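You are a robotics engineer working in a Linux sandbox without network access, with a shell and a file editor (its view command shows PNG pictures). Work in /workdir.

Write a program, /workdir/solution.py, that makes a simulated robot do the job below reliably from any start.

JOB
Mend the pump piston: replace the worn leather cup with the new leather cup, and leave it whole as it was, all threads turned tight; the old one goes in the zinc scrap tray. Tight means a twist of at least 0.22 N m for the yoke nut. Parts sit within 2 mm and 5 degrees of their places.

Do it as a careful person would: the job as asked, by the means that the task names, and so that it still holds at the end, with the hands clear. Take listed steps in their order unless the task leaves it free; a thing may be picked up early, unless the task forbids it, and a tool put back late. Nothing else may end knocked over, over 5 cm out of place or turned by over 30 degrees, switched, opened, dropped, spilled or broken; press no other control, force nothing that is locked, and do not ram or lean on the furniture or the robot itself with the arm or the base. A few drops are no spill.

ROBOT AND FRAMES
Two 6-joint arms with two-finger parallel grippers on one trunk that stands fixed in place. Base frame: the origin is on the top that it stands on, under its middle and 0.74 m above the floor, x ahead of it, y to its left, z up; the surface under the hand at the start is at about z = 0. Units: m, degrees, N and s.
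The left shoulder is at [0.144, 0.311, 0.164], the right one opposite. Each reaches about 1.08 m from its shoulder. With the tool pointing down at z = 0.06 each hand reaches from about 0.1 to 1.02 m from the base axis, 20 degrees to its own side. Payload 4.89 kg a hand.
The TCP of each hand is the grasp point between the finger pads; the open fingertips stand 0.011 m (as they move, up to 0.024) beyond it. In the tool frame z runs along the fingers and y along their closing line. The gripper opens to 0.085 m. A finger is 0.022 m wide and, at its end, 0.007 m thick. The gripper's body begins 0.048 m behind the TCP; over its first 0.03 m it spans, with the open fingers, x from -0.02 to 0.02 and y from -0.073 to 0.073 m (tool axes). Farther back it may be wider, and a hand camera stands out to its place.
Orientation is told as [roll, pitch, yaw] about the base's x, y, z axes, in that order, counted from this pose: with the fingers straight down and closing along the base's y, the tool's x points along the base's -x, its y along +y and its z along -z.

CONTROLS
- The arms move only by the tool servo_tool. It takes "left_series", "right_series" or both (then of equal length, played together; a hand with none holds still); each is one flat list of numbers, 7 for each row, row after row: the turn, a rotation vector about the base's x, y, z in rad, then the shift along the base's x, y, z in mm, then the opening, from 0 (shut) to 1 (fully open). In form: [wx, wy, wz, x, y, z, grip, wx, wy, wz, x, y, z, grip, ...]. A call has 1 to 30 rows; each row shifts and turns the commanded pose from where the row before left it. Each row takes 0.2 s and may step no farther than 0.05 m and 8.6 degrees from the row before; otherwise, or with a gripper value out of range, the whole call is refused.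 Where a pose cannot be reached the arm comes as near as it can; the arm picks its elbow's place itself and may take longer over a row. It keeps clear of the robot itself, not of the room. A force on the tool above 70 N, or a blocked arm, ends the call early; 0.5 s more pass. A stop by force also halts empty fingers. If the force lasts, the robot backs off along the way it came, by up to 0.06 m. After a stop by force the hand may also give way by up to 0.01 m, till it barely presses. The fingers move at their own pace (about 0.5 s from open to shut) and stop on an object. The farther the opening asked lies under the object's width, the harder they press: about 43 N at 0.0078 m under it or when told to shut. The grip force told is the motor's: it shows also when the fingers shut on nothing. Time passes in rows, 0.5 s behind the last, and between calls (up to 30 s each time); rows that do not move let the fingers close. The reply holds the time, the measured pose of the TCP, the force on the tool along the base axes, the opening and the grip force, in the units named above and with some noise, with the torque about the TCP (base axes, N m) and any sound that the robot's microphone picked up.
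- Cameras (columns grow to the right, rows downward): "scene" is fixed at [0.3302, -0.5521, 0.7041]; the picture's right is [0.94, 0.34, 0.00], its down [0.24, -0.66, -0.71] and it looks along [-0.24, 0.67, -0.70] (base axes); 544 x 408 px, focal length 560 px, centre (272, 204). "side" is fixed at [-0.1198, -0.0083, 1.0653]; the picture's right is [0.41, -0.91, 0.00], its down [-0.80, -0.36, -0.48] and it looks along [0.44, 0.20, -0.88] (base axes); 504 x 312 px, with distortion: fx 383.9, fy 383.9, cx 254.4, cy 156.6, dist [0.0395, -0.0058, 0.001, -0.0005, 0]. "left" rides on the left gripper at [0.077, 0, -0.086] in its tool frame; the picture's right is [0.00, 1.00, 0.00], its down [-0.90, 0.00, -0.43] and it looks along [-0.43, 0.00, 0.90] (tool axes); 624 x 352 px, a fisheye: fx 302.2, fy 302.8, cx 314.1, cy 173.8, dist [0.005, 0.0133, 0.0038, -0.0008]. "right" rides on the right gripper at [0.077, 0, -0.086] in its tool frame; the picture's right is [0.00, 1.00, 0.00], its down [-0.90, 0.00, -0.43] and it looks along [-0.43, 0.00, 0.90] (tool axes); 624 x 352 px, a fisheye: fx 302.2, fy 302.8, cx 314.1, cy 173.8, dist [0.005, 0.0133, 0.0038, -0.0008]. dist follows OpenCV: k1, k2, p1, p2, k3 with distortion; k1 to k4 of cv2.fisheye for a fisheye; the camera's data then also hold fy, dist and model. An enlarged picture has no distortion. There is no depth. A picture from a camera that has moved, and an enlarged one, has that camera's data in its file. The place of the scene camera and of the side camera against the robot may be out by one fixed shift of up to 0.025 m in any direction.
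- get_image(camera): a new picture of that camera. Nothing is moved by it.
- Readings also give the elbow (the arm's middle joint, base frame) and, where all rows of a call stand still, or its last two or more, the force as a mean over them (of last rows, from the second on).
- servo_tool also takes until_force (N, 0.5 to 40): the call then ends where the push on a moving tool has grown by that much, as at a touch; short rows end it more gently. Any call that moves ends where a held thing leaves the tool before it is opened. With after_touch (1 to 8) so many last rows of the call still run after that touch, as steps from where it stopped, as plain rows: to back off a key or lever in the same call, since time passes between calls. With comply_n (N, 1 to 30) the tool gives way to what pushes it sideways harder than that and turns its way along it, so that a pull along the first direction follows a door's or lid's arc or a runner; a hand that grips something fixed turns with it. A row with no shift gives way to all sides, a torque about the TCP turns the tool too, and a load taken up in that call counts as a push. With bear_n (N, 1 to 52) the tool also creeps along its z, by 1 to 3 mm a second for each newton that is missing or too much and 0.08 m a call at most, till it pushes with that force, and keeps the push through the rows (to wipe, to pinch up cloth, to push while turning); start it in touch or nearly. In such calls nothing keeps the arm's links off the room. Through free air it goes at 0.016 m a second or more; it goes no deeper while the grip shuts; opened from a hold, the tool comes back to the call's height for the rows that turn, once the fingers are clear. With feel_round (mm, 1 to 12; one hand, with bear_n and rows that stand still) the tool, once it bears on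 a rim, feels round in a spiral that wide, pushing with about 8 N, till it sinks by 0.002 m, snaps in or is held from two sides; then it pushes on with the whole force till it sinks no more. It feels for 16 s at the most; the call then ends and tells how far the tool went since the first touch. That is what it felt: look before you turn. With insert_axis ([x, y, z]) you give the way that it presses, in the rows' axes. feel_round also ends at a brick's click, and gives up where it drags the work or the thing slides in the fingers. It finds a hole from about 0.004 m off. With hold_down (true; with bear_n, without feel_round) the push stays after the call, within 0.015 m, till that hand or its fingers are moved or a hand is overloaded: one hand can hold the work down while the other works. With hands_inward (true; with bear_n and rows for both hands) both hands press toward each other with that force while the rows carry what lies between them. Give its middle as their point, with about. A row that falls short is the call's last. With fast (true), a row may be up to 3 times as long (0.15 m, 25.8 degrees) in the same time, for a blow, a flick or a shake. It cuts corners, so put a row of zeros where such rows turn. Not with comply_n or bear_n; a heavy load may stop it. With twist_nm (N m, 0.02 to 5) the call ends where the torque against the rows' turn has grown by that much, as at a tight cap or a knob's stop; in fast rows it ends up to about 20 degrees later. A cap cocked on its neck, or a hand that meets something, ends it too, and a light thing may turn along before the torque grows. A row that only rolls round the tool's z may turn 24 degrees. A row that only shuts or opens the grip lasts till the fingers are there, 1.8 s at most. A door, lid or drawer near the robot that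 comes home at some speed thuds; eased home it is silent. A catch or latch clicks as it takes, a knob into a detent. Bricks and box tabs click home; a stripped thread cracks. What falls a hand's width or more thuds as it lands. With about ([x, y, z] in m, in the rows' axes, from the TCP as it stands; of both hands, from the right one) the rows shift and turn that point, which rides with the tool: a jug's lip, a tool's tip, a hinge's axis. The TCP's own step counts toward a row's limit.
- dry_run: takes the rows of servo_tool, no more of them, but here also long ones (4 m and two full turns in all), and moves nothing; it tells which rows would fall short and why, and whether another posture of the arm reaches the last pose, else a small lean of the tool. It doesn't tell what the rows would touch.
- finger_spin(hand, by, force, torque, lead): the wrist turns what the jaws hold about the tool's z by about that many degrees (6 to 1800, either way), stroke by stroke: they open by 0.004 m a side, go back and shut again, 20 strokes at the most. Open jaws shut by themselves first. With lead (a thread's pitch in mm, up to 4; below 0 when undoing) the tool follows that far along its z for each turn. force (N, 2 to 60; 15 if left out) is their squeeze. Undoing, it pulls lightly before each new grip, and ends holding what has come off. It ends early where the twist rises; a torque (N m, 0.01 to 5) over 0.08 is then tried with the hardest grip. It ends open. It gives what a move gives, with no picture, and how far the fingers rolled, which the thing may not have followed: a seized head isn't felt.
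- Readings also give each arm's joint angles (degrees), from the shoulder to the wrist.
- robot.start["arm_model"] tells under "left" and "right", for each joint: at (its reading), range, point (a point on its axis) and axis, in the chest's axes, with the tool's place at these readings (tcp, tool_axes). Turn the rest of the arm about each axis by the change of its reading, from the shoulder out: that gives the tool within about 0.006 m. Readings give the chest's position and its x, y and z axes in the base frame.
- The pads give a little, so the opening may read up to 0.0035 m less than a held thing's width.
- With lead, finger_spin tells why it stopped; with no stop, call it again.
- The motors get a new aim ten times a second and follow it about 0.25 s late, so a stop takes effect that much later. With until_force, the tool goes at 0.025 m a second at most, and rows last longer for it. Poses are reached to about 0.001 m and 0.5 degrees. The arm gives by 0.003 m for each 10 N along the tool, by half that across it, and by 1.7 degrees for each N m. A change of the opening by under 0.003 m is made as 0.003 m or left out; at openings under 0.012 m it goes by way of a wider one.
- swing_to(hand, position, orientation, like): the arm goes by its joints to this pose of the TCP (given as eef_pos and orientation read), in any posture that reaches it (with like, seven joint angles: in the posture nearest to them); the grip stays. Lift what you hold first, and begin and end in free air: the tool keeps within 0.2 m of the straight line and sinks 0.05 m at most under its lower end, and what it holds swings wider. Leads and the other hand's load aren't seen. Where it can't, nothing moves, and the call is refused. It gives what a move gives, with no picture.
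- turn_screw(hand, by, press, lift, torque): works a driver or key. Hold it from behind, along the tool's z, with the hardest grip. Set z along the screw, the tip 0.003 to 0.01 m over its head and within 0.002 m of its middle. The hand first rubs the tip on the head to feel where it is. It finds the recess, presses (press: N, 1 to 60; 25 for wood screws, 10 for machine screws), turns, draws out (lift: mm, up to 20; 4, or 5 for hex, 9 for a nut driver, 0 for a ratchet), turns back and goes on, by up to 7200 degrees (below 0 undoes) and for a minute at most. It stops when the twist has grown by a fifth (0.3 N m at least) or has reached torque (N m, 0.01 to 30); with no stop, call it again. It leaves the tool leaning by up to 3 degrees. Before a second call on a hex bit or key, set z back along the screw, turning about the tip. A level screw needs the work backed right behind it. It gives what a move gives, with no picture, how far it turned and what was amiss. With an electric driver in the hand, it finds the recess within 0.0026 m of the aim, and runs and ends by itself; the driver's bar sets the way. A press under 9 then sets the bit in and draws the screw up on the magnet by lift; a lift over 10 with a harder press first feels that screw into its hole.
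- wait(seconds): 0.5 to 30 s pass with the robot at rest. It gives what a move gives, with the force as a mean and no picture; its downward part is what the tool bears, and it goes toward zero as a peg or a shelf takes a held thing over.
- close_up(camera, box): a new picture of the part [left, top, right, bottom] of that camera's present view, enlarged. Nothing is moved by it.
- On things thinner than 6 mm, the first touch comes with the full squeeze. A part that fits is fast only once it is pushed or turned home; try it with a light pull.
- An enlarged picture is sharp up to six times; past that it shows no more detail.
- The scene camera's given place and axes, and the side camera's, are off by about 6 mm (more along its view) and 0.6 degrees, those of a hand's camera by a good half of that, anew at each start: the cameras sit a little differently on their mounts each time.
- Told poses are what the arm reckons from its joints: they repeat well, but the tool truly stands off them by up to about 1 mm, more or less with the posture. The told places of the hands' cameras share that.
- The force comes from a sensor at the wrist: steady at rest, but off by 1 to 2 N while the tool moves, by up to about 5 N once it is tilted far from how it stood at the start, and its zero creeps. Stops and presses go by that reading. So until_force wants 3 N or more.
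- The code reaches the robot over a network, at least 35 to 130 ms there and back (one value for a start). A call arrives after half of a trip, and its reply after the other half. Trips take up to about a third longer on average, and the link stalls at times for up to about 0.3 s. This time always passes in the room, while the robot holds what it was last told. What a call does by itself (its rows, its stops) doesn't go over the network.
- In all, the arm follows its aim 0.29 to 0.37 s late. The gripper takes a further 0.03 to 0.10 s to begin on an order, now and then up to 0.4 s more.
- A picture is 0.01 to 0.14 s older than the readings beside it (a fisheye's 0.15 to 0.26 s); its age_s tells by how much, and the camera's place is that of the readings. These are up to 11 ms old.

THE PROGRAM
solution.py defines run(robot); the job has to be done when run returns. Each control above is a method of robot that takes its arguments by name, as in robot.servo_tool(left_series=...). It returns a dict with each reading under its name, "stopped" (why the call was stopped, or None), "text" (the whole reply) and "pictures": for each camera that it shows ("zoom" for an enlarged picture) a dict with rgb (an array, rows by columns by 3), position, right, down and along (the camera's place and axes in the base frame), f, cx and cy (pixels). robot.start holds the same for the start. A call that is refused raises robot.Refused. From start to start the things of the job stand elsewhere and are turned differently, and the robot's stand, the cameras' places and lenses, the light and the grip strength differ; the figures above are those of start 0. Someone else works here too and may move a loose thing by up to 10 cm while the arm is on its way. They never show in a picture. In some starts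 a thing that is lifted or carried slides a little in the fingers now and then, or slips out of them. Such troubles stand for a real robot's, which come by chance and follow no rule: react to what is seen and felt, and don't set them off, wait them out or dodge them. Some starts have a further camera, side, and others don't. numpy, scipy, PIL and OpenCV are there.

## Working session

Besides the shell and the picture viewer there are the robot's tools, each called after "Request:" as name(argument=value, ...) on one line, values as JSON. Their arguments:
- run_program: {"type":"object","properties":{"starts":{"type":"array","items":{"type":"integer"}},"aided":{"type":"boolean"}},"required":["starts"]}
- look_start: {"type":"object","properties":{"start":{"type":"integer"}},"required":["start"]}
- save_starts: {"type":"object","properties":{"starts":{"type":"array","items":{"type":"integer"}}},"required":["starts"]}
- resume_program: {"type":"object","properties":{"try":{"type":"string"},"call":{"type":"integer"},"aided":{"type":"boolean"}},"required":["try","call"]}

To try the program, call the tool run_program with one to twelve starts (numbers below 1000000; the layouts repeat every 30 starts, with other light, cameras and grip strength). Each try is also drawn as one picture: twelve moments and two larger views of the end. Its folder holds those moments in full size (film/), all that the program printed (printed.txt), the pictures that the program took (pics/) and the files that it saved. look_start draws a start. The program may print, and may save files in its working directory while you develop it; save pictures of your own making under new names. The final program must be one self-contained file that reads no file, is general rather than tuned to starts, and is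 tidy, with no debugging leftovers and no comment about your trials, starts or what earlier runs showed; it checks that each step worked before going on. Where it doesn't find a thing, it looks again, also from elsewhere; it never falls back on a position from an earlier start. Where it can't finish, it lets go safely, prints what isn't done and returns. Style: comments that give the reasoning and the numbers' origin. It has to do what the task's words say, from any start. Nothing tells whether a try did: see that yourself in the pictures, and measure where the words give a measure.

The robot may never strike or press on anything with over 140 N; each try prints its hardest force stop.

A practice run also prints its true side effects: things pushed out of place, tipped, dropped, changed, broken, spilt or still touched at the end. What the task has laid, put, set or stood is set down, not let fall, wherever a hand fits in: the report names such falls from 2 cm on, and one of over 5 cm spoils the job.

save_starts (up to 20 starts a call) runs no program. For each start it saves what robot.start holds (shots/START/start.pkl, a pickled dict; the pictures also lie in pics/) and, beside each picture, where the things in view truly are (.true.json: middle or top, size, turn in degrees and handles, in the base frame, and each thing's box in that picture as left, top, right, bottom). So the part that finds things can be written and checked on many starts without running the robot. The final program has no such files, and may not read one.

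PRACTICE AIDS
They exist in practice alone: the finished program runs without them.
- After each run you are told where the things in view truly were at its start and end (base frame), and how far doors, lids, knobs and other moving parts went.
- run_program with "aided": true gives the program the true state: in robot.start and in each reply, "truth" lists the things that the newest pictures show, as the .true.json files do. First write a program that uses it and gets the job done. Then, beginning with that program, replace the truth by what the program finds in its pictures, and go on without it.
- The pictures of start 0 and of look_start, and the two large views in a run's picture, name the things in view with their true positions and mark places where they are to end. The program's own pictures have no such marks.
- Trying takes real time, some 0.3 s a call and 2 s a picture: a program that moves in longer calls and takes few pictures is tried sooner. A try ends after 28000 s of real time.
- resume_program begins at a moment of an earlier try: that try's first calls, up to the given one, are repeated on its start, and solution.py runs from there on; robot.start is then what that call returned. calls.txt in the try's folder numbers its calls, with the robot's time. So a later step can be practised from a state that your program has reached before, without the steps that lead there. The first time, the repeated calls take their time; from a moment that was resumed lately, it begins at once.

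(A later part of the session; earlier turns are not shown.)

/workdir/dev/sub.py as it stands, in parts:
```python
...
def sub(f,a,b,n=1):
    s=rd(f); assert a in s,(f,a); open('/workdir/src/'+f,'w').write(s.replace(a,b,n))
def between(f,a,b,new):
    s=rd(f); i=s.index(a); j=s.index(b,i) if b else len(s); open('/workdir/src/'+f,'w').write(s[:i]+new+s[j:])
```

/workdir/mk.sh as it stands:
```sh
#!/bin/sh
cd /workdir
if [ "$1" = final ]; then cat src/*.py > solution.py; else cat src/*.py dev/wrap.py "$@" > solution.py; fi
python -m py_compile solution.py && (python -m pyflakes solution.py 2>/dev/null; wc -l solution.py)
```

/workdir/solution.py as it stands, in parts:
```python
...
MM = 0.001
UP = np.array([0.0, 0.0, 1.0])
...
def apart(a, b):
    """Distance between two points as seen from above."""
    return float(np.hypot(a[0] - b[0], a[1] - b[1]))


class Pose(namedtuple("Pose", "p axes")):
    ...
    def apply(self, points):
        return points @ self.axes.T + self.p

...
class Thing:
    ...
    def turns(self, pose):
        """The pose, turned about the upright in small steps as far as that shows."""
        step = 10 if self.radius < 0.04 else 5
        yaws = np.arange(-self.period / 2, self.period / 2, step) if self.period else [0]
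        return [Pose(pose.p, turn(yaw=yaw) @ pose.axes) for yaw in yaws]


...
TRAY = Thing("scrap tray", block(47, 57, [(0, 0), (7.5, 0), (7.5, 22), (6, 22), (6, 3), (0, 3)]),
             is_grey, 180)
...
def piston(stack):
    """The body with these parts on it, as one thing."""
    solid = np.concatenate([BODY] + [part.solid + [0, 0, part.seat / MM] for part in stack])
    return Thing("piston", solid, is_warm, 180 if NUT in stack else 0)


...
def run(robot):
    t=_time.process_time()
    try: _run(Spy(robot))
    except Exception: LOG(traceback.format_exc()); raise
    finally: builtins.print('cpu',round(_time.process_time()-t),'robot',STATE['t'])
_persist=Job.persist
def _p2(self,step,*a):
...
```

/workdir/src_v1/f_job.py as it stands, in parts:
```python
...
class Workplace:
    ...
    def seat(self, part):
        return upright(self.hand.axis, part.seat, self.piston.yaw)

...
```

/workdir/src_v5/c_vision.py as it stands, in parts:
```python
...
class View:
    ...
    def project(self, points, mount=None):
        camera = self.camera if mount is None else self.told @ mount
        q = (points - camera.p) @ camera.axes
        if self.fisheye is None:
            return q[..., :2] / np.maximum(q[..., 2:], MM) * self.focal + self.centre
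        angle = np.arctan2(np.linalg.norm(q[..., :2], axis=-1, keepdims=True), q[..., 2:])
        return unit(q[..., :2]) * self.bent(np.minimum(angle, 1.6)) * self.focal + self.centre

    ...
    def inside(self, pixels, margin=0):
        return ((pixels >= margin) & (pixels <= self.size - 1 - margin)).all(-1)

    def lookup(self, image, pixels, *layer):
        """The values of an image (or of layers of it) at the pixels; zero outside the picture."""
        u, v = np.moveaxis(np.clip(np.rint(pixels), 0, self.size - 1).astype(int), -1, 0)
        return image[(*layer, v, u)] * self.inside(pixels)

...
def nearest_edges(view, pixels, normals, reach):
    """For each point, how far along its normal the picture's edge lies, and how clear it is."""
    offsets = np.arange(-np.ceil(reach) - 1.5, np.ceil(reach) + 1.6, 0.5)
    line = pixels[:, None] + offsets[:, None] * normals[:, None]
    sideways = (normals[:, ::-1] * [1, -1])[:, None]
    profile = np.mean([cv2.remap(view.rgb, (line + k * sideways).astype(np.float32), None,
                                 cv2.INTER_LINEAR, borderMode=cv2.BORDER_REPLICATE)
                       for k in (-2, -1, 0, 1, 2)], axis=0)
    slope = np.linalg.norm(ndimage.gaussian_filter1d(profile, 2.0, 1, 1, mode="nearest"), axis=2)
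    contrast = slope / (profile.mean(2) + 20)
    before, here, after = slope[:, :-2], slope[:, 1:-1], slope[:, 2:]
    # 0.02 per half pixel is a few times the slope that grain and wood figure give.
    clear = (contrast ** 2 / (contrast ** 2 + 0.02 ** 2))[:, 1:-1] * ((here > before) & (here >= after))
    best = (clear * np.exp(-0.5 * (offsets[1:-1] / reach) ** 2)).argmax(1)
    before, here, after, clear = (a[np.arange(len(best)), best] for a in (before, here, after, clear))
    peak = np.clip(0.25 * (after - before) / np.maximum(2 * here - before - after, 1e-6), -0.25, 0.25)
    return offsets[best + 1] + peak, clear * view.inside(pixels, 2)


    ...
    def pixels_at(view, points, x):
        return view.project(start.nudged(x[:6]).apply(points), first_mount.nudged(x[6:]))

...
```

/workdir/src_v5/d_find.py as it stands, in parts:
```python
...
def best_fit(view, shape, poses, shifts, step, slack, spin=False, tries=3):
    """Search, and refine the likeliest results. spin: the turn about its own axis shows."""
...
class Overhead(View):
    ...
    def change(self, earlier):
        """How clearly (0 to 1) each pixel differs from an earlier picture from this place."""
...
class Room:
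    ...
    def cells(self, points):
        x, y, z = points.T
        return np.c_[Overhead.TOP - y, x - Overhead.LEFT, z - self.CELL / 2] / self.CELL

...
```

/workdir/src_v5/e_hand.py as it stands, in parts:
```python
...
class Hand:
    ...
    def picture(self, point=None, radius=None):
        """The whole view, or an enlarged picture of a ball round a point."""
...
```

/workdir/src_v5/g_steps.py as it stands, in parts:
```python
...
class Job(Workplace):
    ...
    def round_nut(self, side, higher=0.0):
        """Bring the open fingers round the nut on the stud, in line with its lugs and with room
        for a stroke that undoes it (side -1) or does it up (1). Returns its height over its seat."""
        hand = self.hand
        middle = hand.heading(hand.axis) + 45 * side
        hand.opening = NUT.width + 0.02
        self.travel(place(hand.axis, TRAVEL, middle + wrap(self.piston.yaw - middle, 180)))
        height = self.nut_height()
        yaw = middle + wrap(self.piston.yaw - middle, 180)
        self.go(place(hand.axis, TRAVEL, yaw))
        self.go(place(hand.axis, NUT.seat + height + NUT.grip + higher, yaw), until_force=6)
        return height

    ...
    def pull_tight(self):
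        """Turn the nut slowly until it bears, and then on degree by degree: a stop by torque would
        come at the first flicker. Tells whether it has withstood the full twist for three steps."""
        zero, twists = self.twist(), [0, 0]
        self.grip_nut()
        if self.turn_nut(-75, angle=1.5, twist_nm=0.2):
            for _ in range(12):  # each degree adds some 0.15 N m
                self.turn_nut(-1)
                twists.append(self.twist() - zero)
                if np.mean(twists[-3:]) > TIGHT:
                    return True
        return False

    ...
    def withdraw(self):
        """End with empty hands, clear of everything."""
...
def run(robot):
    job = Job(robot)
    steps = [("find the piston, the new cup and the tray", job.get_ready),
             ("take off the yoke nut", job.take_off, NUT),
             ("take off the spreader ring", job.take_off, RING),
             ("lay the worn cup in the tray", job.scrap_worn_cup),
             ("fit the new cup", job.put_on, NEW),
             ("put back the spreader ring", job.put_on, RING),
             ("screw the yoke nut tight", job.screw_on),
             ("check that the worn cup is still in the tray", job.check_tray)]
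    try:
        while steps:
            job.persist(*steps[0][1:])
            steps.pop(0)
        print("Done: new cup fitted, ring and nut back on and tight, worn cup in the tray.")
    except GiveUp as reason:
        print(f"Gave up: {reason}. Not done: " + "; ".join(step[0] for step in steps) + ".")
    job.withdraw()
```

```bash
cd /workdir && rm -rf src_v5 && cp -r src src_v5 && awk 'length>100{print FILENAME":"FNR": "$0}' src/*.py; cat dev/sub.py
```

```text
src/c_vision.py:111:         scores = view.lookup(maps, view.project(pose.apply(points) + shifts[:, None]), layer).mean(1)
src/c_vision.py:129:     clear = (contrast ** 2 / (contrast ** 2 + 0.02 ** 2))[:, 1:-1] * ((here > before) & (here >= after))
src/c_vision.py:131:     before, here, after, clear = (a[np.arange(len(best)), best] for a in (before, here, after, clear))
src/c_vision.py:132:     peak = np.clip(0.25 * (after - before) / np.maximum(2 * here - before - after, 1e-6), -0.25, 0.25)
src/c_vision.py:161:             slopes = [((pixels_at(view, points, x + 1e-5 * np.eye(12)[i]) - pixels) * normals).sum(1)
src/d_find.py:109:             _, mass, _, pixel = cv2.minMaxLoc(cv2.GaussianBlur(evidence, (0, 0), 0.014 / self.PIXEL))
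src/d_find.py:174:         return ndimage.map_coordinates(self.outward, self.cells(points).T[:2], order=1, mode="nearest")
src/e_hand.py:37:     count = int(np.ceil(max(np.linalg.norm(change[:3]) / step, np.abs(change[3:]).sum() / angle, 1)))
src/e_hand.py:53:         self.foot = np.add(robot.start["arm_model"][side]["point"][0], robot.start["chest position"])
src/e_hand.py:129:         if (centres[:, 2] - radii)[bulky].min() < 0.01 or (pose.tilt > 15 and spare[bulky].min() < 0):
src/e_hand.py:133:         return ((np.maximum(1 - spare / 0.025, 0) ** 2).sum() + overhang) / 4 + max(-spare.min(), 0) / MM
src/f_job.py:267:         view = self.hand.picture(seat.apply(part.shape.middle + 0.01 * UP), part.shape.radius + 0.015)
src/f_job.py:268:         support, pose = best_fit(view, part.shape, part.turns(seat), np.outer(range(30), MM * UP), MM,
src/f_job.py:397:         if apart(self.hand.aim, self.piston.p) < 0.1 and all(part.seat > p.seat for p in self.stack):
src/g_steps.py:41:         for a stroke that undoes it (side -1) or does it up (1). Returns its height over its seat."""
src/g_steps.py:209:         elif min(apart(self.where[part].p, pose.p) for pose in (self.piston, self.where[TRAY])) < 0.07:
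def rd(f): return open('/workdir/src/'+f).read()
def sub(f,a,b,n=1):
    s=rd(f); assert a in s,(f,a); open('/workdir/src/'+f,'w').write(s.replace(a,b,n))
def between(f,a,b,new):
    s=rd(f); i=s.index(a); j=s.index(b,i) if b else len(s); open('/workdir/src/'+f,'w').write(s[:i]+new+s[j:])
```

```bash
cd /workdir && python - <<'E'
import sys; sys.path.insert(0,'dev')
from sub import *
sub('c_vision.py',"""        scores = view.lookup(maps, view.project(pose.apply(points) + shifts[:, None]), layer).mean(1)
""","""        pixels = view.project(pose.apply(points) + shifts[:, None])
        scores = view.lookup(maps, pixels, layer).mean(1)
""")
between('c_vision.py',"    # 0.02 per half pixel","\n\nFit =",'''    summit = (here > before) & (here >= after)
    # 0.02 per half pixel is a few times the slope that grain and wood figure give.
    clear = (contrast ** 2 / (contrast ** 2 + 0.02 ** 2))[:, 1:-1] * summit
    best = (clear * np.exp(-0.5 * (offsets[1:-1] / reach) ** 2)).argmax(1)
    each = np.arange(len(best))
    before, here, after, clear = (values[each, best] for values in (before, here, after, clear))
    # The top of the parabola through three samples places the edge between them.
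    peak = 0.25 * (after - before) / np.maximum(2 * here - before - after, 1e-6)
    return offsets[best + 1] + np.clip(peak, -0.25, 0.25), clear * view.inside(pixels, 2)
''')
sub('c_vision.py',"""            slopes = [((pixels_at(view, points, x + 1e-5 * np.eye(12)[i]) - pixels) * normals).sum(1)
                      for i in free]
""","""            slopes = [((pixels_at(view, points, x + nudge) - pixels) * normals).sum(1)
                      for nudge in 1e-5 * np.eye(12)[free]]
""")
sub('d_find.py',"""            _, mass, _, pixel = cv2.minMaxLoc(cv2.GaussianBlur(evidence, (0, 0), 0.014 / self.PIXEL))
""","""            gathered = cv2.GaussianBlur(evidence, (0, 0), 0.014 / self.PIXEL)
            _, mass, _, pixel = cv2.minMaxLoc(gathered)
""")
sub('d_find.py',"""        return ndimage.map_coordinates(self.outward, self.cells(points).T[:2], order=1, mode="nearest")
""","""        cells = self.cells(points).T[:2]
        return ndimage.map_coordinates(self.outward, cells, order=1, mode="nearest")
""")
sub('e_hand.py',"""    count = int(np.ceil(max(np.linalg.norm(change[:3]) / step, np.abs(change[3:]).sum() / angle, 1)))
""","""    length, swing = np.linalg.norm(change[:3]), np.abs(change[3:]).sum()
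    count = int(np.ceil(max(length / step, swing / angle, 1)))
""")
sub('e_hand.py',"""        self.foot = np.add(robot.start["arm_model"][side]["point"][0], robot.start["chest position"])
""","""        first_joint = robot.start["arm_model"][side]["point"][0]
        self.foot = np.add(first_joint, robot.start["chest position"])
""")
sub('e_hand.py',"""        if (centres[:, 2] - radii)[bulky].min() < 0.01 or (pose.tilt > 15 and spare[bulky].min() < 0):
""","""        too_low = (centres[:, 2] - radii)[bulky].min() < 0.01
        if too_low or (pose.tilt > 15 and spare[bulky].min() < 0):
""")
sub('e_hand.py',"""        return ((np.maximum(1 - spare / 0.025, 0) ** 2).sum() + overhang) / 4 + max(-spare.min(), 0) / MM
""","""        nearness = (np.maximum(1 - spare / 0.025, 0) ** 2).sum()
        return (nearness + overhang) / 4 + max(-spare.min(), 0) / MM
""")
sub('f_job.py',"""        view = self.hand.picture(seat.apply(part.shape.middle + 0.01 * UP), part.shape.radius + 0.015)
        support, pose = best_fit(view, part.shape, part.turns(seat), np.outer(range(30), MM * UP), MM,
""","""        middle = seat.apply(part.shape.middle)
        view = self.hand.picture(middle + 0.01 * UP, part.shape.radius + 0.015)
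        heights = np.outer(range(30), MM * UP)
        support, pose = best_fit(view, part.shape, part.turns(seat), heights, MM,
""")
sub('f_job.py',"""        if apart(self.hand.aim, self.piston.p) < 0.1 and all(part.seat > p.seat for p in self.stack):
""","""        topmost = all(part.seat > other.seat for other in self.stack)
        if topmost and apart(self.hand.aim, self.piston.p) < 0.1:
""")
sub('g_steps.py','''        """Bring the open fingers round the nut on the stud, in line with its lugs and with room
        for a stroke that undoes it (side -1) or does it up (1). Returns its height over its seat."""
''','''        """Bring the open fingers round the nut on the stud, in line with its lugs and with room
        for a stroke that undoes it (side -1) or does it up (1). Returns its height off its seat."""
''')
sub('g_steps.py',"""        elif min(apart(self.where[part].p, pose.p) for pose in (self.piston, self.where[TRAY])) < 0.07:
""","""        elif any(apart(self.where[part].p, pose.p) < 0.07  # where the fingers will need room
                 for pose in (self.piston, self.where[TRAY])):
""")
sub('g_steps.py',"# each degree adds some 0.15 N m","# each degree adds 0.05 N m or more")
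sub('g_steps.py',"""    job.withdraw()""","""    finally:
        job.withdraw()""")
E
awk 'length>100{print FILENAME":"FNR": "$0}' src/*.py; tail -22 src/g_steps.py; ./mk.sh final; grep -n -i -E "start [0-9]|trial|earlier run|debug|truth" solution.py
```

```text
        self.hand.move(changed(self.hand.aim, z=max(self.hand.aim[2], 0.25)))


def run(robot):
    job = Job(robot)
    steps = [("find the piston, the new cup and the tray", job.get_ready),
             ("take off the yoke nut", job.take_off, NUT),
             ("take off the spreader ring", job.take_off, RING),
             ("lay the worn cup in the tray", job.scrap_worn_cup),
             ("fit the new cup", job.put_on, NEW),
             ("put back the spreader ring", job.put_on, RING),
             ("screw the yoke nut tight", job.screw_on),
             ("check that the worn cup is still in the tray", job.check_tray)]
    try:
        while steps:
            job.persist(*steps[0][1:])
            steps.pop(0)
        print("Done: new cup fitted, ring and nut back on and tight, worn cup in the tray.")
    except GiveUp as reason:
        print(f"Gave up: {reason}. Not done: " + "; ".join(step[0] for step in steps) + ".")
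    finally:
        job.withdraw()
1598 solution.py
```

Request:
run_program(starts=[120,121,123,124,126,127,130,131,134,135,136,139])

```text
start 120: the program ran to its end; ended at 820 s after 498 calls; force stops 0; side effects: none; picture: runs/052_start120/film.png
truly, at the start (base frame, m): new leather cup middle [0.08, 0.118, 0.009], turned 179.0 degrees; spreader ring middle [0.2, 0.15, 0.076], turned -90.0 degrees; yoke nut middle [0.2, 0.15, 0.11], turned -90.0 degrees; worn leather cup middle [0.2, 0.15, 0.067], turned -90.0 degrees; scrap top [0.2, -0.1, 0.004], turned -90.0 degrees; tool box lid middle [0.519, 0.6, 0.167], turned to -0.0 degrees (shut 0.0, open 105.0); leaflet middle [0.41, 0.151, 0.133], turned -90.0 degrees; tool box middle [0.52, 0.6, 0.062], turned -92.0 degrees; pipe wrench middle [0.33, 0.62, 0.015], turned -84.0 degrees
truly, at the end (base frame, m): new leather cup middle [0.199, 0.15, 0.067], turned 179.0 degrees; spreader ring middle [0.2, 0.15, 0.076], turned -149.0 degrees; yoke nut middle [0.2, 0.15, 0.11], turned 93.0 degrees; worn leather cup middle [0.2, -0.104, 0.013], turned -92.0 degrees; scrap top [0.2, -0.104, 0.004], turned -89.0 degrees; oil can middle [0.42, -0.21, 0.093], turned -75.0 degrees; zinc scrap tray middle [0.2, -0.104, 0.011], turned -89.0 degrees; leaflet middle [0.41, 0.151, 0.133], turned -90.0 degrees
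truly, parts that move: tool box lid turns from 0 (shut) to 105 (open) degrees: -0 at the start, -0 to -0 on the way, -0 at the end
Setback: the new leather cup does not lie as it was last seen.
Setback: the yoke nut has left the fingers.
Setback: the yoke nut has left the fingers.
Setback: the yoke nut has left the fingers.
Done: new cup fitted, ring and nut back on and tight, worn cup in the tray.

start 121: the program ran to its end; ended at 642 s after 356 calls; force stops 0; side effects: none; picture: runs/052_start121/film.png
truly, at the start (base frame, m): new leather cup middle [0.194, 0.188, 0.009], turned 179.0 degrees; spreader ring middle [0.2, 0.05, 0.076], turned -90.0 degrees; yoke nut middle [0.2, 0.05, 0.11], turned -90.0 degrees; worn leather cup middle [0.2, 0.05, 0.067], turned -90.0 degrees; scrap top [0.2, -0.2, 0.004], turned -90.0 degrees; tool box lid middle [0.519, 0.5, 0.167], turned to -0.0 degrees (shut 0.0, open 105.0); leaflet middle [0.406, 0.045, 0.133], turned -86.0 degrees; tool box middle [0.52, 0.5, 0.062], turned -92.0 degrees; oil can middle [0.42, -0.31, 0.093], turned -75.0 degrees; pipe wrench middle [0.33, 0.52, 0.015], turned -84.0 degrees
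truly, at the end (base frame, m): new leather cup middle [0.2, 0.05, 0.067], turned 180.0 degrees; spreader ring middle [0.2, 0.05, 0.076], turned -145.0 degrees; yoke nut middle [0.2, 0.05, 0.11], turned 88.0 degrees; worn leather cup middle [0.2, -0.201, 0.013], turned -93.0 degrees; scrap top [0.2, -0.2, 0.004], turned -90.0 degrees; leaflet middle [0.406, 0.045, 0.133], turned -86.0 degrees
truly, parts that move: tool box lid turns from 0 (shut) to 105 (open) degrees: -0 at the start, -0 to -0 on the way, -0 at the end
Setback: the yoke nut has left the fingers.
Setback: the spreader ring has left the fingers.
Setback: the hand was stopped on its way.
Done: new cup fitted, ring and nut back on and tight, worn cup in the tray.

start 123: the program ran to its end; ended at 553 s after 334 calls; force stops 0; side effects: none; picture: runs/052_start123/film.png
truly, at the start (base frame, m): new leather cup middle [0.195, 0.298, 0.009], turned -34.0 degrees; spreader ring middle [0.2, 0.1, 0.076], turned -90.0 degrees; yoke nut middle [0.2, 0.1, 0.11], turned -90.0 degrees; worn leather cup middle [0.2, 0.1, 0.067], turned -90.0 degrees; scrap top [0.2, -0.15, 0.004], turned -90.0 degrees; tool box lid middle [0.519, 0.55, 0.167], turned to -0.0 degrees (shut 0.0, open 105.0); tool box middle [0.52, 0.55, 0.062], turned -92.0 degrees; leaflet middle [0.497, 0.105, 0.133], turned -84.0 degrees; pipe wrench middle [0.33, 0.57, 0.015], turned -84.0 degrees
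truly, at the end (base frame, m): new leather cup middle [0.2, 0.1, 0.067], turned -34.0 degrees; spreader ring middle [0.2, 0.1, 0.076], turned 137.0 degrees; yoke nut middle [0.2, 0.1, 0.11], turned 93.0 degrees; worn leather cup middle [0.2, -0.153, 0.013], turned -91.0 degrees; scrap top [0.2, -0.15, 0.004], turned -90.0 degrees; leaflet middle [0.497, 0.105, 0.133], turned -84.0 degrees; zinc scrap tray middle [0.2, -0.15, 0.011], turned -90.0 degrees
truly, parts that move: tool box lid turns from 0 (shut) to 105 (open) degrees: -0 at the start, -0 to -0 on the way, -0 at the end
Done: new cup fitted, ring and nut back on and tight, worn cup in the tray.

start 124: the program ran to its end; ended at 535 s after 326 calls; force stops 0; side effects: none; picture: runs/052_start124/film.png
truly, at the start (base frame, m): new leather cup middle [0.243, 0.285, 0.009], turned 166.0 degrees; spreader ring middle [0.3, 0.1, 0.076], turned -90.0 degrees; yoke nut middle [0.3, 0.1, 0.11], turned -90.0 degrees; worn leather cup middle [0.3, 0.1, 0.067], turned -90.0 degrees; scrap top [0.3, -0.15, 0.004], turned -90.0 degrees; tool box lid middle [0.619, 0.55, 0.167], turned to -0.0 degrees (shut 0.0, open 105.0); leaflet middle [0.612, 0.101, 0.133], turned -80.0 degrees; pipe wrench middle [0.43, 0.57, 0.015], turned -84.0 degrees; tool box middle [0.62, 0.55, 0.062], turned -92.0 degrees; oil can middle [0.52, -0.259, 0.093], turned -75.0 degrees; zinc scrap tray middle [0.3, -0.15, 0.011], turned -90.0 degrees
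truly, at the end (base frame, m): new leather cup middle [0.3, 0.1, 0.067], turned 166.0 degrees; spreader ring middle [0.3, 0.101, 0.076], turned 150.0 degrees; yoke nut middle [0.3, 0.1, 0.11], turned -85.0 degrees; worn leather cup middle [0.299, -0.148, 0.013], turned -89.0 degrees; scrap top [0.3, -0.15, 0.004], turned -90.0 degrees; zinc scrap tray middle [0.3, -0.15, 0.011], turned -90.0 degrees; leaflet middle [0.612, 0.101, 0.133], turned -80.0 degrees
truly, parts that move: tool box lid turns from 0 (shut) to 105 (open) degrees: -0 at the start, -0 to -0 on the way, -0 at the end
Done: new cup fitted, ring and nut back on and tight, worn cup in the tray.

start 126: the program ran to its end; ended at 552 s after 321 calls; force stops 0; side effects: none; picture: runs/052_start126/film.png
truly, at the start (base frame, m): new leather cup middle [0.206, 0.169, 0.009], turned -110.0 degrees; spreader ring middle [0.3, 0.0, 0.076], turned -90.0 degrees; yoke nut middle [0.3, 0.0, 0.11], turned -90.0 degrees; worn leather cup middle [0.3, 0.0, 0.067], turned -90.0 degrees; scrap top [0.3, -0.25, 0.004], turned -90.0 degrees; tool box lid middle [0.619, 0.45, 0.167], turned to -0.0 degrees (shut 0.0, open 105.0); oil can middle [0.52, -0.36, 0.093], turned -75.0 degrees; leaflet middle [0.613, -0.013, 0.133], turned -91.0 degrees; tool box middle [0.62, 0.45, 0.062], turned -92.0 degrees; wooden mallet middle [0.69, -0.45, 0.03], turned -86.0 degrees; pipe wrench middle [0.43, 0.47, 0.015], turned -84.0 degrees; wood varnish tin middle [0.46, -0.57, 0.059], turned -90.0 degrees
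truly, at the end (base frame, m): new leather cup middle [0.3, -0.001, 0.067], turned -109.0 degrees; spreader ring middle [0.3, 0.0, 0.076], turned 155.0 degrees; yoke nut middle [0.3, 0.0, 0.11], turned 96.0 degrees; worn leather cup middle [0.3, -0.254, 0.013], turned -90.0 degrees; scrap top [0.3, -0.25, 0.004], turned -90.0 degrees; leaflet middle [0.613, -0.013, 0.133], turned -91.0 degrees
truly, parts that move: tool box lid turns from 0 (shut) to 105 (open) degrees: -0 at the start, -0 to -0 on the way, -0 at the end
Done: new cup fitted, ring and nut back on and tight, worn cup in the tray.

start 127: the program ran to its end; ended at 548 s after 322 calls; force stops 0; side effects: none; picture: runs/052_start127/film.png
truly, at the start (base frame, m): new leather cup middle [0.197, 0.35, 0.009], turned -146.0 degrees; spreader ring middle [0.2, 0.1, 0.076], turned -90.0 degrees; yoke nut middle [0.2, 0.1, 0.11], turned -90.0 degrees; worn leather cup middle [0.2, 0.1, 0.067], turned -90.0 degrees; scrap top [0.2, -0.15, 0.004], turned -90.0 degrees; tool box lid middle [0.519, 0.55, 0.167], turned to -0.0 degrees (shut 0.0, open 105.0); leaflet middle [0.487, 0.087, 0.133], turned -82.0 degrees; tool box middle [0.52, 0.55, 0.062], turned -92.0 degrees; oil can middle [0.42, -0.26, 0.093], turned -75.0 degrees; pipe wrench middle [0.33, 0.57, 0.015], turned -84.0 degrees; lid middle [0.53, 1.06, 0.26], turned -105.0 degrees
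truly, at the end (base frame, m): new leather cup middle [0.2, 0.1, 0.067], turned -146.0 degrees; spreader ring middle [0.2, 0.1, 0.076], turned 138.0 degrees; yoke nut middle [0.2, 0.1, 0.11], turned 93.0 degrees; worn leather cup middle [0.201, -0.151, 0.013], turned -91.0 degrees; scrap top [0.2, -0.15, 0.004], turned -90.0 degrees; leaflet middle [0.487, 0.087, 0.133], turned -82.0 degrees; zinc scrap tray middle [0.2, -0.15, 0.011], turned -90.0 degrees
truly, parts that move: tool box lid turns from 0 (shut) to 105 (open) degrees: -0 at the start, -0 to -0 on the way, -0 at the end
Done: new cup fitted, ring and nut back on and tight, worn cup in the tray.

start 130: the program ran to its end; ended at 556 s after 328 calls; force stops 0; side effects: none; picture: runs/052_start130/film.png
truly, at the start (base frame, m): new leather cup middle [0.14, 0.007, 0.009], turned 164.0 degrees; spreader ring middle [0.25, 0.0, 0.076], turned -90.0 degrees; yoke nut middle [0.25, 0.0, 0.11], turned -90.0 degrees; worn leather cup middle [0.25, 0.0, 0.067], turned -90.0 degrees; scrap top [0.25, -0.25, 0.004], turned -90.0 degrees; oil can middle [0.47, -0.36, 0.093], turned -75.0 degrees; leaflet middle [0.511, -0.022, 0.133], turned -93.0 degrees; tool box lid middle [0.569, 0.45, 0.167], turned to -0.0 degrees (shut 0.0, open 105.0); wood varnish tin middle [0.41, -0.57, 0.059], turned -90.0 degrees; zinc scrap tray middle [0.25, -0.25, 0.011], turned -90.0 degrees; wooden mallet middle [0.64, -0.45, 0.03], turned -86.0 degrees
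truly, at the end (base frame, m): new leather cup middle [0.251, 0.0, 0.067], turned 114.0 degrees; spreader ring middle [0.25, 0.0, 0.076], turned -91.0 degrees; yoke nut middle [0.25, 0.0, 0.11], turned 97.0 degrees; worn leather cup middle [0.251, -0.25, 0.013], turned -88.0 degrees; scrap top [0.25, -0.25, 0.004], turned -90.0 degrees; leaflet middle [0.511, -0.022, 0.133], turned -93.0 degrees
truly, parts that move: tool box lid turns from 0 (shut) to 105 (open) degrees: -0 at the start, -0 to -0 on the way, -0 at the end
Done: new cup fitted, ring and nut back on and tight, worn cup in the tray.

start 131: the program ran to its end; ended at 617 s after 367 calls; force stops 0; side effects: none; picture: runs/052_start131/film.png
truly, at the start (base frame, m): new leather cup middle [0.331, 0.039, 0.009], turned 18.0 degrees; spreader ring middle [0.2, 0.05, 0.076], turned -90.0 degrees; yoke nut middle [0.2, 0.05, 0.11], turned -90.0 degrees; worn leather cup middle [0.2, 0.05, 0.067], turned -90.0 degrees; scrap top [0.2, -0.2, 0.004], turned -90.0 degrees; oil can middle [0.42, -0.31, 0.093], turned -75.0 degrees; leaflet middle [0.511, 0.045, 0.133], turned -98.0 degrees; tool box lid middle [0.519, 0.5, 0.167], turned to -0.0 degrees (shut 0.0, open 105.0); wooden mallet middle [0.59, -0.4, 0.03], turned -86.0 degrees
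truly, at the end (base frame, m): new leather cup middle [0.199, 0.05, 0.067], turned 18.0 degrees; spreader ring middle [0.2, 0.05, 0.076], turned -129.0 degrees; yoke nut middle [0.2, 0.05, 0.11], turned 87.0 degrees; worn leather cup middle [0.208, -0.2, 0.013], turned -90.0 degrees; scrap top [0.2, -0.2, 0.004], turned -90.0 degrees; leaflet middle [0.511, 0.045, 0.133], turned -98.0 degrees
truly, parts that move: tool box lid turns from 0 (shut) to 105 (open) degrees: -0 at the start, -0 to -0 on the way, -0 at the end
Done: new cup fitted, ring and nut back on and tight, worn cup in the tray.

start 134: the program ran to its end; ended at 642 s after 338 calls; force stops 0; side effects: none; picture: runs/052_start134/film.png
truly, at the start (base frame, m): new leather cup middle [0.147, 0.228, 0.009], turned -57.0 degrees; spreader ring middle [0.3, 0.15, 0.076], turned -90.0 degrees; yoke nut middle [0.3, 0.15, 0.11], turned -90.0 degrees; worn leather cup middle [0.3, 0.15, 0.067], turned -90.0 degrees; scrap top [0.3, -0.1, 0.004], turned -90.0 degrees; tool box lid middle [0.619, 0.6, 0.167], turned to -0.0 degrees (shut 0.0, open 105.0); pipe wrench middle [0.43, 0.62, 0.015], turned -84.0 degrees; zinc scrap tray middle [0.3, -0.1, 0.011], turned -90.0 degrees; leaflet middle [0.609, 0.152, 0.133], turned -95.0 degrees; tool box middle [0.62, 0.6, 0.062], turned -92.0 degrees; oil can middle [0.52, -0.21, 0.093], turned -75.0 degrees
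truly, at the end (base frame, m): new leather cup middle [0.3, 0.149, 0.067], turned -59.0 degrees; spreader ring middle [0.3, 0.15, 0.076], turned 145.0 degrees; yoke nut middle [0.3, 0.15, 0.11], turned -104.0 degrees; worn leather cup middle [0.3, -0.101, 0.013], turned -91.0 degrees; scrap top [0.3, -0.1, 0.004], turned -90.0 degrees; zinc scrap tray middle [0.3, -0.1, 0.011], turned -90.0 degrees; leaflet middle [0.609, 0.152, 0.133], turned -95.0 degrees
truly, parts that move: tool box lid turns from 0 (shut) to 105 (open) degrees: -0 at the start, -0 to -0 on the way, -0 at the end
Done: new cup fitted, ring and nut back on and tight, worn cup in the tray.

start 135: the program ran to its end; ended at 614 s after 367 calls; force stops 0; side effects: none; picture: runs/052_start135/film.png
truly, at the start (base frame, m): new leather cup middle [0.215, -0.103, 0.009], turned 21.0 degrees; spreader ring middle [0.3, -0.05, 0.076], turned -90.0 degrees; yoke nut middle [0.3, -0.05, 0.11], turned -90.0 degrees; worn leather cup middle [0.3, -0.05, 0.067], turned -90.0 degrees; scrap top [0.3, -0.3, 0.004], turned -90.0 degrees; leaflet middle [0.575, -0.033, 0.133], turned -92.0 degrees; wood varnish tin middle [0.46, -0.62, 0.059], turned -90.0 degrees; oil can middle [0.52, -0.409, 0.093], turned -75.0 degrees; wooden mallet middle [0.69, -0.5, 0.03], turned -86.0 degrees
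truly, at the end (base frame, m): new leather cup middle [0.299, -0.05, 0.067], turned 21.0 degrees; spreader ring middle [0.3, -0.049, 0.076], turned -93.0 degrees; yoke nut middle [0.3, -0.05, 0.11], turned -100.0 degrees; worn leather cup middle [0.299, -0.298, 0.013], turned -89.0 degrees; scrap top [0.3, -0.3, 0.004], turned -90.0 degrees; leaflet middle [0.575, -0.033, 0.133], turned -92.0 degrees
Setback: the yoke nut has left the fingers.
Setback: the spreader ring has left the fingers.
Setback: the yoke nut has left the fingers.
Done: new cup fitted, ring and nut back on and tight, worn cup in the tray.

start 136: the program ran to its end; ended at 526 s after 308 calls; force stops 0; side effects: none; picture: runs/052_start136/film.png
truly, at the start (base frame, m): new leather cup middle [0.229, 0.258, 0.009], turned -141.0 degrees; spreader ring middle [0.3, 0.1, 0.076], turned -90.0 degrees; yoke nut middle [0.3, 0.1, 0.11], turned -90.0 degrees; worn leather cup middle [0.3, 0.1, 0.067], turned -90.0 degrees; scrap top [0.3, -0.15, 0.004], turned -90.0 degrees; tool box lid middle [0.619, 0.55, 0.167], turned to -0.0 degrees (shut 0.0, open 105.0); tool box middle [0.62, 0.55, 0.062], turned -92.0 degrees; pipe wrench middle [0.43, 0.57, 0.015], turned -84.0 degrees; leaflet middle [0.59, 0.102, 0.133], turned -102.0 degrees; oil can middle [0.52, -0.26, 0.093], turned -75.0 degrees
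truly, at the end (base frame, m): new leather cup middle [0.299, 0.1, 0.067], turned -141.0 degrees; spreader ring middle [0.3, 0.1, 0.076], turned 120.0 degrees; yoke nut middle [0.3, 0.1, 0.11], turned -100.0 degrees; worn leather cup middle [0.299, -0.148, 0.013], turned -90.0 degrees; scrap top [0.3, -0.15, 0.004], turned -90.0 degrees; leaflet middle [0.59, 0.102, 0.133], turned -102.0 degrees; zinc scrap tray middle [0.3, -0.15, 0.011], turned -90.0 degrees
truly, parts that move: tool box lid turns from 0 (shut) to 105 (open) degrees: -0 at the start, -0 to -0 on the way, -0 at the end
Done: new cup fitted, ring and nut back on and tight, worn cup in the tray.

start 139: the program ran to its end; ended at 560 s after 314 calls; force stops 0; side effects: none; picture: runs/052_start139/film.png
truly, at the start (base frame, m): new leather cup middle [0.313, 0.125, 0.009], turned 177.0 degrees; spreader ring middle [0.25, -0.05, 0.076], turned -90.0 degrees; yoke nut middle [0.25, -0.05, 0.11], turned -90.0 degrees; worn leather cup middle [0.25, -0.05, 0.067], turned -90.0 degrees; scrap top [0.25, -0.3, 0.004], turned -90.0 degrees; oil can middle [0.47, -0.41, 0.093], turned -75.0 degrees; leaflet middle [0.494, -0.077, 0.133], turned -86.0 degrees; wood varnish tin middle [0.41, -0.62, 0.059], turned -90.0 degrees; tool box lid middle [0.569, 0.4, 0.167], turned to -0.0 degrees (shut 0.0, open 105.0); wooden mallet middle [0.64, -0.5, 0.03], turned -86.0 degrees
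truly, at the end (base frame, m): new leather cup middle [0.25, -0.05, 0.067], turned 177.0 degrees; spreader ring middle [0.25, -0.05, 0.076], turned 146.0 degrees; yoke nut middle [0.25, -0.05, 0.11], turned -89.0 degrees; worn leather cup middle [0.25, -0.299, 0.013], turned -86.0 degrees; scrap top [0.25, -0.3, 0.004], turned -90.0 degrees; leaflet middle [0.494, -0.077, 0.133], turned -86.0 degrees
truly, parts that move: tool box lid turns from 0 (shut) to 105 (open) degrees: -0 at the start, -0 to -0 on the way, -0 at the end
Done: new cup fitted, ring and nut back on and tight, worn cup in the tray.
```

```bash
cd /workdir && ls runs/052_start120 | head; head -c 900 runs/052_start120/calls.txt; echo; for r in 120 121 135; do echo == $r; grep -n -i -E "left the|slip|thud|leav" runs/052_start$r/calls.txt | cut -c1-260; done
```

```text
calls.txt
film
film.png
pics
printed.txt
solution.py
1 6.8 s servo_tool
2 8.5 s servo_tool
3 8.6 s dry_run
4 10.7 s servo_tool
5 10.8 s get_image
6 17.7 s close_up
7 20.1 s dry_run
8 21.4 s servo_tool
9 21.6 s get_image
10 22.6 s close_up
11 23.1 s dry_run
12 24.4 s servo_tool
13 24.5 s get_image
14 47.3 s close_up
15 54.9 s servo_tool
16 55.0 s close_up
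17 58.8 s servo_tool
18 58.9 s close_up
19 64.9 s servo_tool
20 65.0 s close_up
21 71.3 s servo_tool
22 71.4 s close_up
23 75.3 s servo_tool
24 75.4 s close_up
25 78.8 s dry_run
26 82.3 s servo_tool
27 82.3 s get_image
28 82.6 s close_up
29 83.1 s close_up
30 84.0 s dry_run
31 87.3 s servo_tool
32 87.4 s get_image
33 87.6 s dry_run
34 92.3 s servo_tool
35 92.4 s get_image
36 92.7 s dry_run
37 96.3 s servo_tool
38 96.4 s get_image
39 96.7 s dry_run
40 99.6 s servo_tool
41 99.6 s get_image
42 104.0 s servo_tool
43 104.0 s close_up
44 105.5 s servo_tool
45 108.2 s servo_tool
46 109.3 s servo_
== 120
== 121
== 135
```

View /workdir/runs/052_start120/film.png

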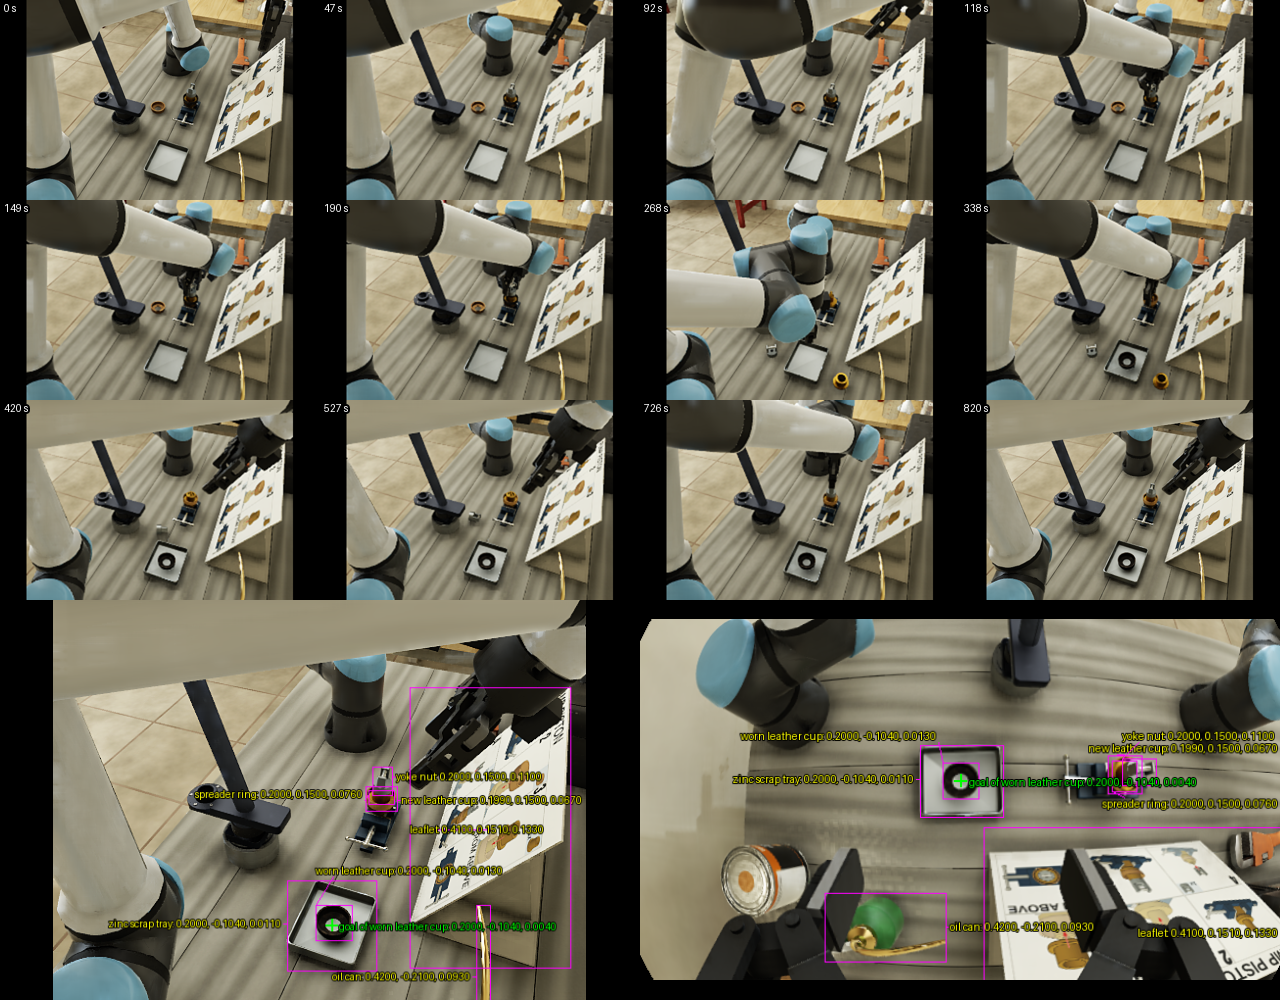

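```bash
cd /workdir && cp solution.py final_a.py && ./mk.sh
```

```text
1675 solution.py
```

Request:
run_program(starts=[120,121,135,128,132,137], aided=true)

```text
start 120: the program ran to its end; ended at 593 s after 371 calls; force stops 0; side effects: none; picture: runs/053_start120/film.png
truly, at the start (base frame, m): new leather cup middle [0.08, 0.118, 0.009], turned 179.0 degrees; spreader ring middle [0.2, 0.15, 0.076], turned -90.0 degrees; yoke nut middle [0.2, 0.15, 0.11], turned -90.0 degrees; worn leather cup middle [0.2, 0.15, 0.067], turned -90.0 degrees; scrap top [0.2, -0.1, 0.004], turned -90.0 degrees; tool box lid middle [0.519, 0.6, 0.167], turned to -0.0 degrees (shut 0.0, open 105.0); leaflet middle [0.41, 0.151, 0.133], turned -90.0 degrees; tool box middle [0.52, 0.6, 0.062], turned -92.0 degrees; pipe wrench middle [0.33, 0.62, 0.015], turned -84.0 degrees
truly, at the end (base frame, m): new leather cup middle [0.2, 0.15, 0.067], turned -137.0 degrees; spreader ring middle [0.2, 0.15, 0.076], turned -150.0 degrees; yoke nut middle [0.2, 0.15, 0.11], turned 94.0 degrees; worn leather cup middle [0.2, -0.1, 0.013], turned -91.0 degrees; scrap top [0.2, -0.1, 0.004], turned -90.0 degrees; leaflet middle [0.41, 0.151, 0.133], turned -90.0 degrees; zinc scrap tray middle [0.2, -0.1, 0.011], turned -90.0 degrees
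truly, parts that move: tool box lid turns from 0 (shut) to 105 (open) degrees: -0 at the start, -0 to -0 on the way, -0 at the end
[199 t=297.2] Setback: the new leather cup has left the fingers.
[358 t=560.9] tight 22.3:1 6.8:21 6.2:30 5.2:31 4.2:38 3.3:39 2.5:44 1.4:58
[369 t=590.4] Done: new cup fitted, ring and nut back on and tight, worn cup in the tray.
cpu 93 robot 593.4

start 121: the program ran to its end; ended at 564 s after 319 calls; force stops 0; side effects: none; picture: runs/053_start121/film.png
truly, at the start (base frame, m): new leather cup middle [0.194, 0.188, 0.009], turned 179.0 degrees; spreader ring middle [0.2, 0.05, 0.076], turned -90.0 degrees; yoke nut middle [0.2, 0.05, 0.11], turned -90.0 degrees; worn leather cup middle [0.2, 0.05, 0.067], turned -90.0 degrees; scrap top [0.2, -0.2, 0.004], turned -90.0 degrees; tool box lid middle [0.519, 0.5, 0.167], turned to -0.0 degrees (shut 0.0, open 105.0); leaflet middle [0.406, 0.045, 0.133], turned -86.0 degrees; tool box middle [0.52, 0.5, 0.062], turned -92.0 degrees; oil can middle [0.42, -0.31, 0.093], turned -75.0 degrees; pipe wrench middle [0.33, 0.52, 0.015], turned -84.0 degrees
truly, at the end (base frame, m): new leather cup middle [0.2, 0.051, 0.067], turned -178.0 degrees; spreader ring middle [0.2, 0.05, 0.076], turned -103.0 degrees; yoke nut middle [0.2, 0.05, 0.11], turned 80.0 degrees; worn leather cup middle [0.199, -0.201, 0.013], turned -87.0 degrees; scrap top [0.2, -0.2, 0.004], turned -90.0 degrees; leaflet middle [0.406, 0.045, 0.133], turned -86.0 degrees
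truly, parts that move: tool box lid turns from 0 (shut) to 105 (open) degrees: -0 at the start, -0 to -0 on the way, -0 at the end
[119 t=235.6] Setback: the spreader ring has left the fingers.
[305 t=526.6] tight 187.9:0 171.3:22 170.7:41 169.7:47 168.7:47 168.0:56
[317 t=560.7] Done: new cup fitted, ring and nut back on and tight, worn cup in the tray.
cpu 92 robot 564.0

start 135: the program ran to its end; ended at 553 s after 327 calls; force stops 0; side effects: none; picture: runs/053_start135/film.png
truly, at the start (base frame, m): new leather cup middle [0.215, -0.103, 0.009], turned 21.0 degrees; spreader ring middle [0.3, -0.05, 0.076], turned -90.0 degrees; yoke nut middle [0.3, -0.05, 0.11], turned -90.0 degrees; worn leather cup middle [0.3, -0.05, 0.067], turned -90.0 degrees; scrap top [0.3, -0.3, 0.004], turned -90.0 degrees; leaflet middle [0.575, -0.033, 0.133], turned -92.0 degrees; wood varnish tin middle [0.46, -0.62, 0.059], turned -90.0 degrees; oil can middle [0.52, -0.409, 0.093], turned -75.0 degrees; wooden mallet middle [0.69, -0.5, 0.03], turned -86.0 degrees
truly, at the end (base frame, m): new leather cup middle [0.299, -0.05, 0.067], turned 21.0 degrees; spreader ring middle [0.3, -0.05, 0.076], turned -169.0 degrees; yoke nut middle [0.3, -0.05, 0.11], turned -105.0 degrees; worn leather cup middle [0.304, -0.301, 0.013], turned -90.0 degrees; scrap top [0.3, -0.3, 0.004], turned -90.0 degrees; leaflet middle [0.575, -0.033, 0.133], turned -92.0 degrees
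[313 t=516.4] tight 175.7:4 169.9:9 169.0:3 168.1:16 167.3:35 166.3:34 165.4:39 164.5:40 163.7:53 162.5:61
[325 t=549.5] Done: new cup fitted, ring and nut back on and tight, worn cup in the tray.
cpu 90 robot 552.6

start 128: the program ran to its end; ended at 668 s after 382 calls; force stops 0; side effects: none; picture: runs/053_start128/film.png
truly, at the start (base frame, m): new leather cup middle [0.243, 0.08, 0.009], turned 77.0 degrees; spreader ring middle [0.2, -0.05, 0.076], turned -90.0 degrees; yoke nut middle [0.2, -0.05, 0.11], turned -90.0 degrees; worn leather cup middle [0.2, -0.05, 0.067], turned -90.0 degrees; scrap top [0.2, -0.3, 0.004], turned -90.0 degrees; leaflet middle [0.414, -0.051, 0.133], turned -90.0 degrees; oil can middle [0.42, -0.41, 0.093], turned -75.0 degrees; wood varnish tin middle [0.36, -0.62, 0.059], turned -90.0 degrees; wooden mallet middle [0.59, -0.5, 0.03], turned -86.0 degrees; tool box lid middle [0.519, 0.4, 0.167], turned to -0.0 degrees (shut 0.0, open 105.0); tool box middle [0.52, 0.4, 0.062], turned -92.0 degrees
truly, at the end (base frame, m): new leather cup middle [0.2, -0.05, 0.067], turned 77.0 degrees; spreader ring middle [0.2, -0.05, 0.076], turned -81.0 degrees; yoke nut middle [0.2, -0.05, 0.11], turned 93.0 degrees; worn leather cup middle [0.2, -0.301, 0.013], turned -141.0 degrees; scrap top [0.2, -0.3, 0.004], turned -90.0 degrees; leaflet middle [0.414, -0.051, 0.133], turned -90.0 degrees
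truly, parts that move: tool box lid turns from 0 (shut) to 105 (open) degrees: -0 at the start, -0 to -0 on the way, -0 at the end
[211 t=379.7] Setback: the yoke nut has left the fingers.
[369 t=635.7] tight 20.2:1 7.0:10 6.1:8 5.3:26 4.2:30 3.5:37 2.7:30 1.9:50 0.8:65
[380 t=664.8] Done: new cup fitted, ring and nut back on and tight, worn cup in the tray.
cpu 116 robot 668.0

start 132: the program ran to its end; ended at 554 s after 311 calls; force stops 0; side effects: none; picture: runs/053_start132/film.png
truly, at the start (base frame, m): new leather cup middle [0.068, 0.13, 0.009], turned 60.0 degrees; spreader ring middle [0.2, 0.0, 0.076], turned -90.0 degrees; yoke nut middle [0.2, 0.0, 0.11], turned -90.0 degrees; worn leather cup middle [0.2, 0.0, 0.067], turned -90.0 degrees; scrap top [0.2, -0.25, 0.004], turned -90.0 degrees; leaflet middle [0.419, -0.019, 0.133], turned -97.0 degrees; oil can middle [0.42, -0.36, 0.093], turned -75.0 degrees; tool box lid middle [0.519, 0.45, 0.167], turned to -0.0 degrees (shut 0.0, open 105.0); wooden mallet middle [0.59, -0.45, 0.03], turned -86.0 degrees; tool box middle [0.52, 0.45, 0.062], turned -92.0 degrees
truly, at the end (base frame, m): new leather cup middle [0.2, 0.0, 0.067], turned 59.0 degrees; spreader ring middle [0.2, 0.0, 0.076], turned 116.0 degrees; yoke nut middle [0.2, 0.0, 0.11], turned -89.0 degrees; worn leather cup middle [0.2, -0.249, 0.013], turned 35.0 degrees; scrap top [0.2, -0.25, 0.004], turned -90.0 degrees; leaflet middle [0.419, -0.019, 0.133], turned -97.0 degrees
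truly, parts that move: tool box lid turns from 0 (shut) to 105 (open) degrees: -0 at the start, -0 to -0 on the way, -0 at the end
[298 t=521.4] tight 21.9:-2 1.4:18 0.8:33 0.0:70 -1.0:76
[309 t=550.8] Done: new cup fitted, ring and nut back on and tight, worn cup in the tray.
cpu 91 robot 554.0

start 137: the program ran to its end; ended at 543 s after 314 calls; force stops 0; side effects: none; picture: runs/053_start137/film.png
truly, at the start (base frame, m): new leather cup middle [0.276, 0.159, 0.009], turned -96.0 degrees; spreader ring middle [0.2, 0.0, 0.076], turned -90.0 degrees; yoke nut middle [0.2, 0.0, 0.11], turned -90.0 degrees; worn leather cup middle [0.2, 0.0, 0.067], turned -90.0 degrees; scrap top [0.2, -0.25, 0.004], turned -90.0 degrees; tool box lid middle [0.519, 0.45, 0.167], turned to -0.0 degrees (shut 0.0, open 105.0); leaflet middle [0.517, -0.029, 0.133], turned -91.0 degrees; oil can middle [0.42, -0.36, 0.093], turned -75.0 degrees; tool box middle [0.52, 0.45, 0.062], turned -92.0 degrees; wooden mallet middle [0.59, -0.45, 0.03], turned -86.0 degrees; pipe wrench middle [0.33, 0.47, 0.015], turned -84.0 degrees; zinc scrap tray middle [0.2, -0.25, 0.011], turned -90.0 degrees
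truly, at the end (base frame, m): new leather cup middle [0.201, 0.0, 0.067], turned -96.0 degrees; spreader ring middle [0.2, 0.0, 0.076], turned -125.0 degrees; yoke nut middle [0.2, 0.0, 0.11], turned -84.0 degrees; worn leather cup middle [0.199, -0.249, 0.013], turned -87.0 degrees; scrap top [0.2, -0.25, 0.004], turned -90.0 degrees; leaflet middle [0.517, -0.029, 0.133], turned -91.0 degrees
truly, parts that move: tool box lid turns from 0 (shut) to 105 (open) degrees: -0 at the start, -0 to -0 on the way, -0 at the end
[301 t=511.3] tight 23.1:3 7.1:26 6.5:28 5.7:43 4.7:49 3.6:57
[312 t=539.8] Done: new cup fitted, ring and nut back on and tight, worn cup in the tray.
cpu 91 robot 542.9
```

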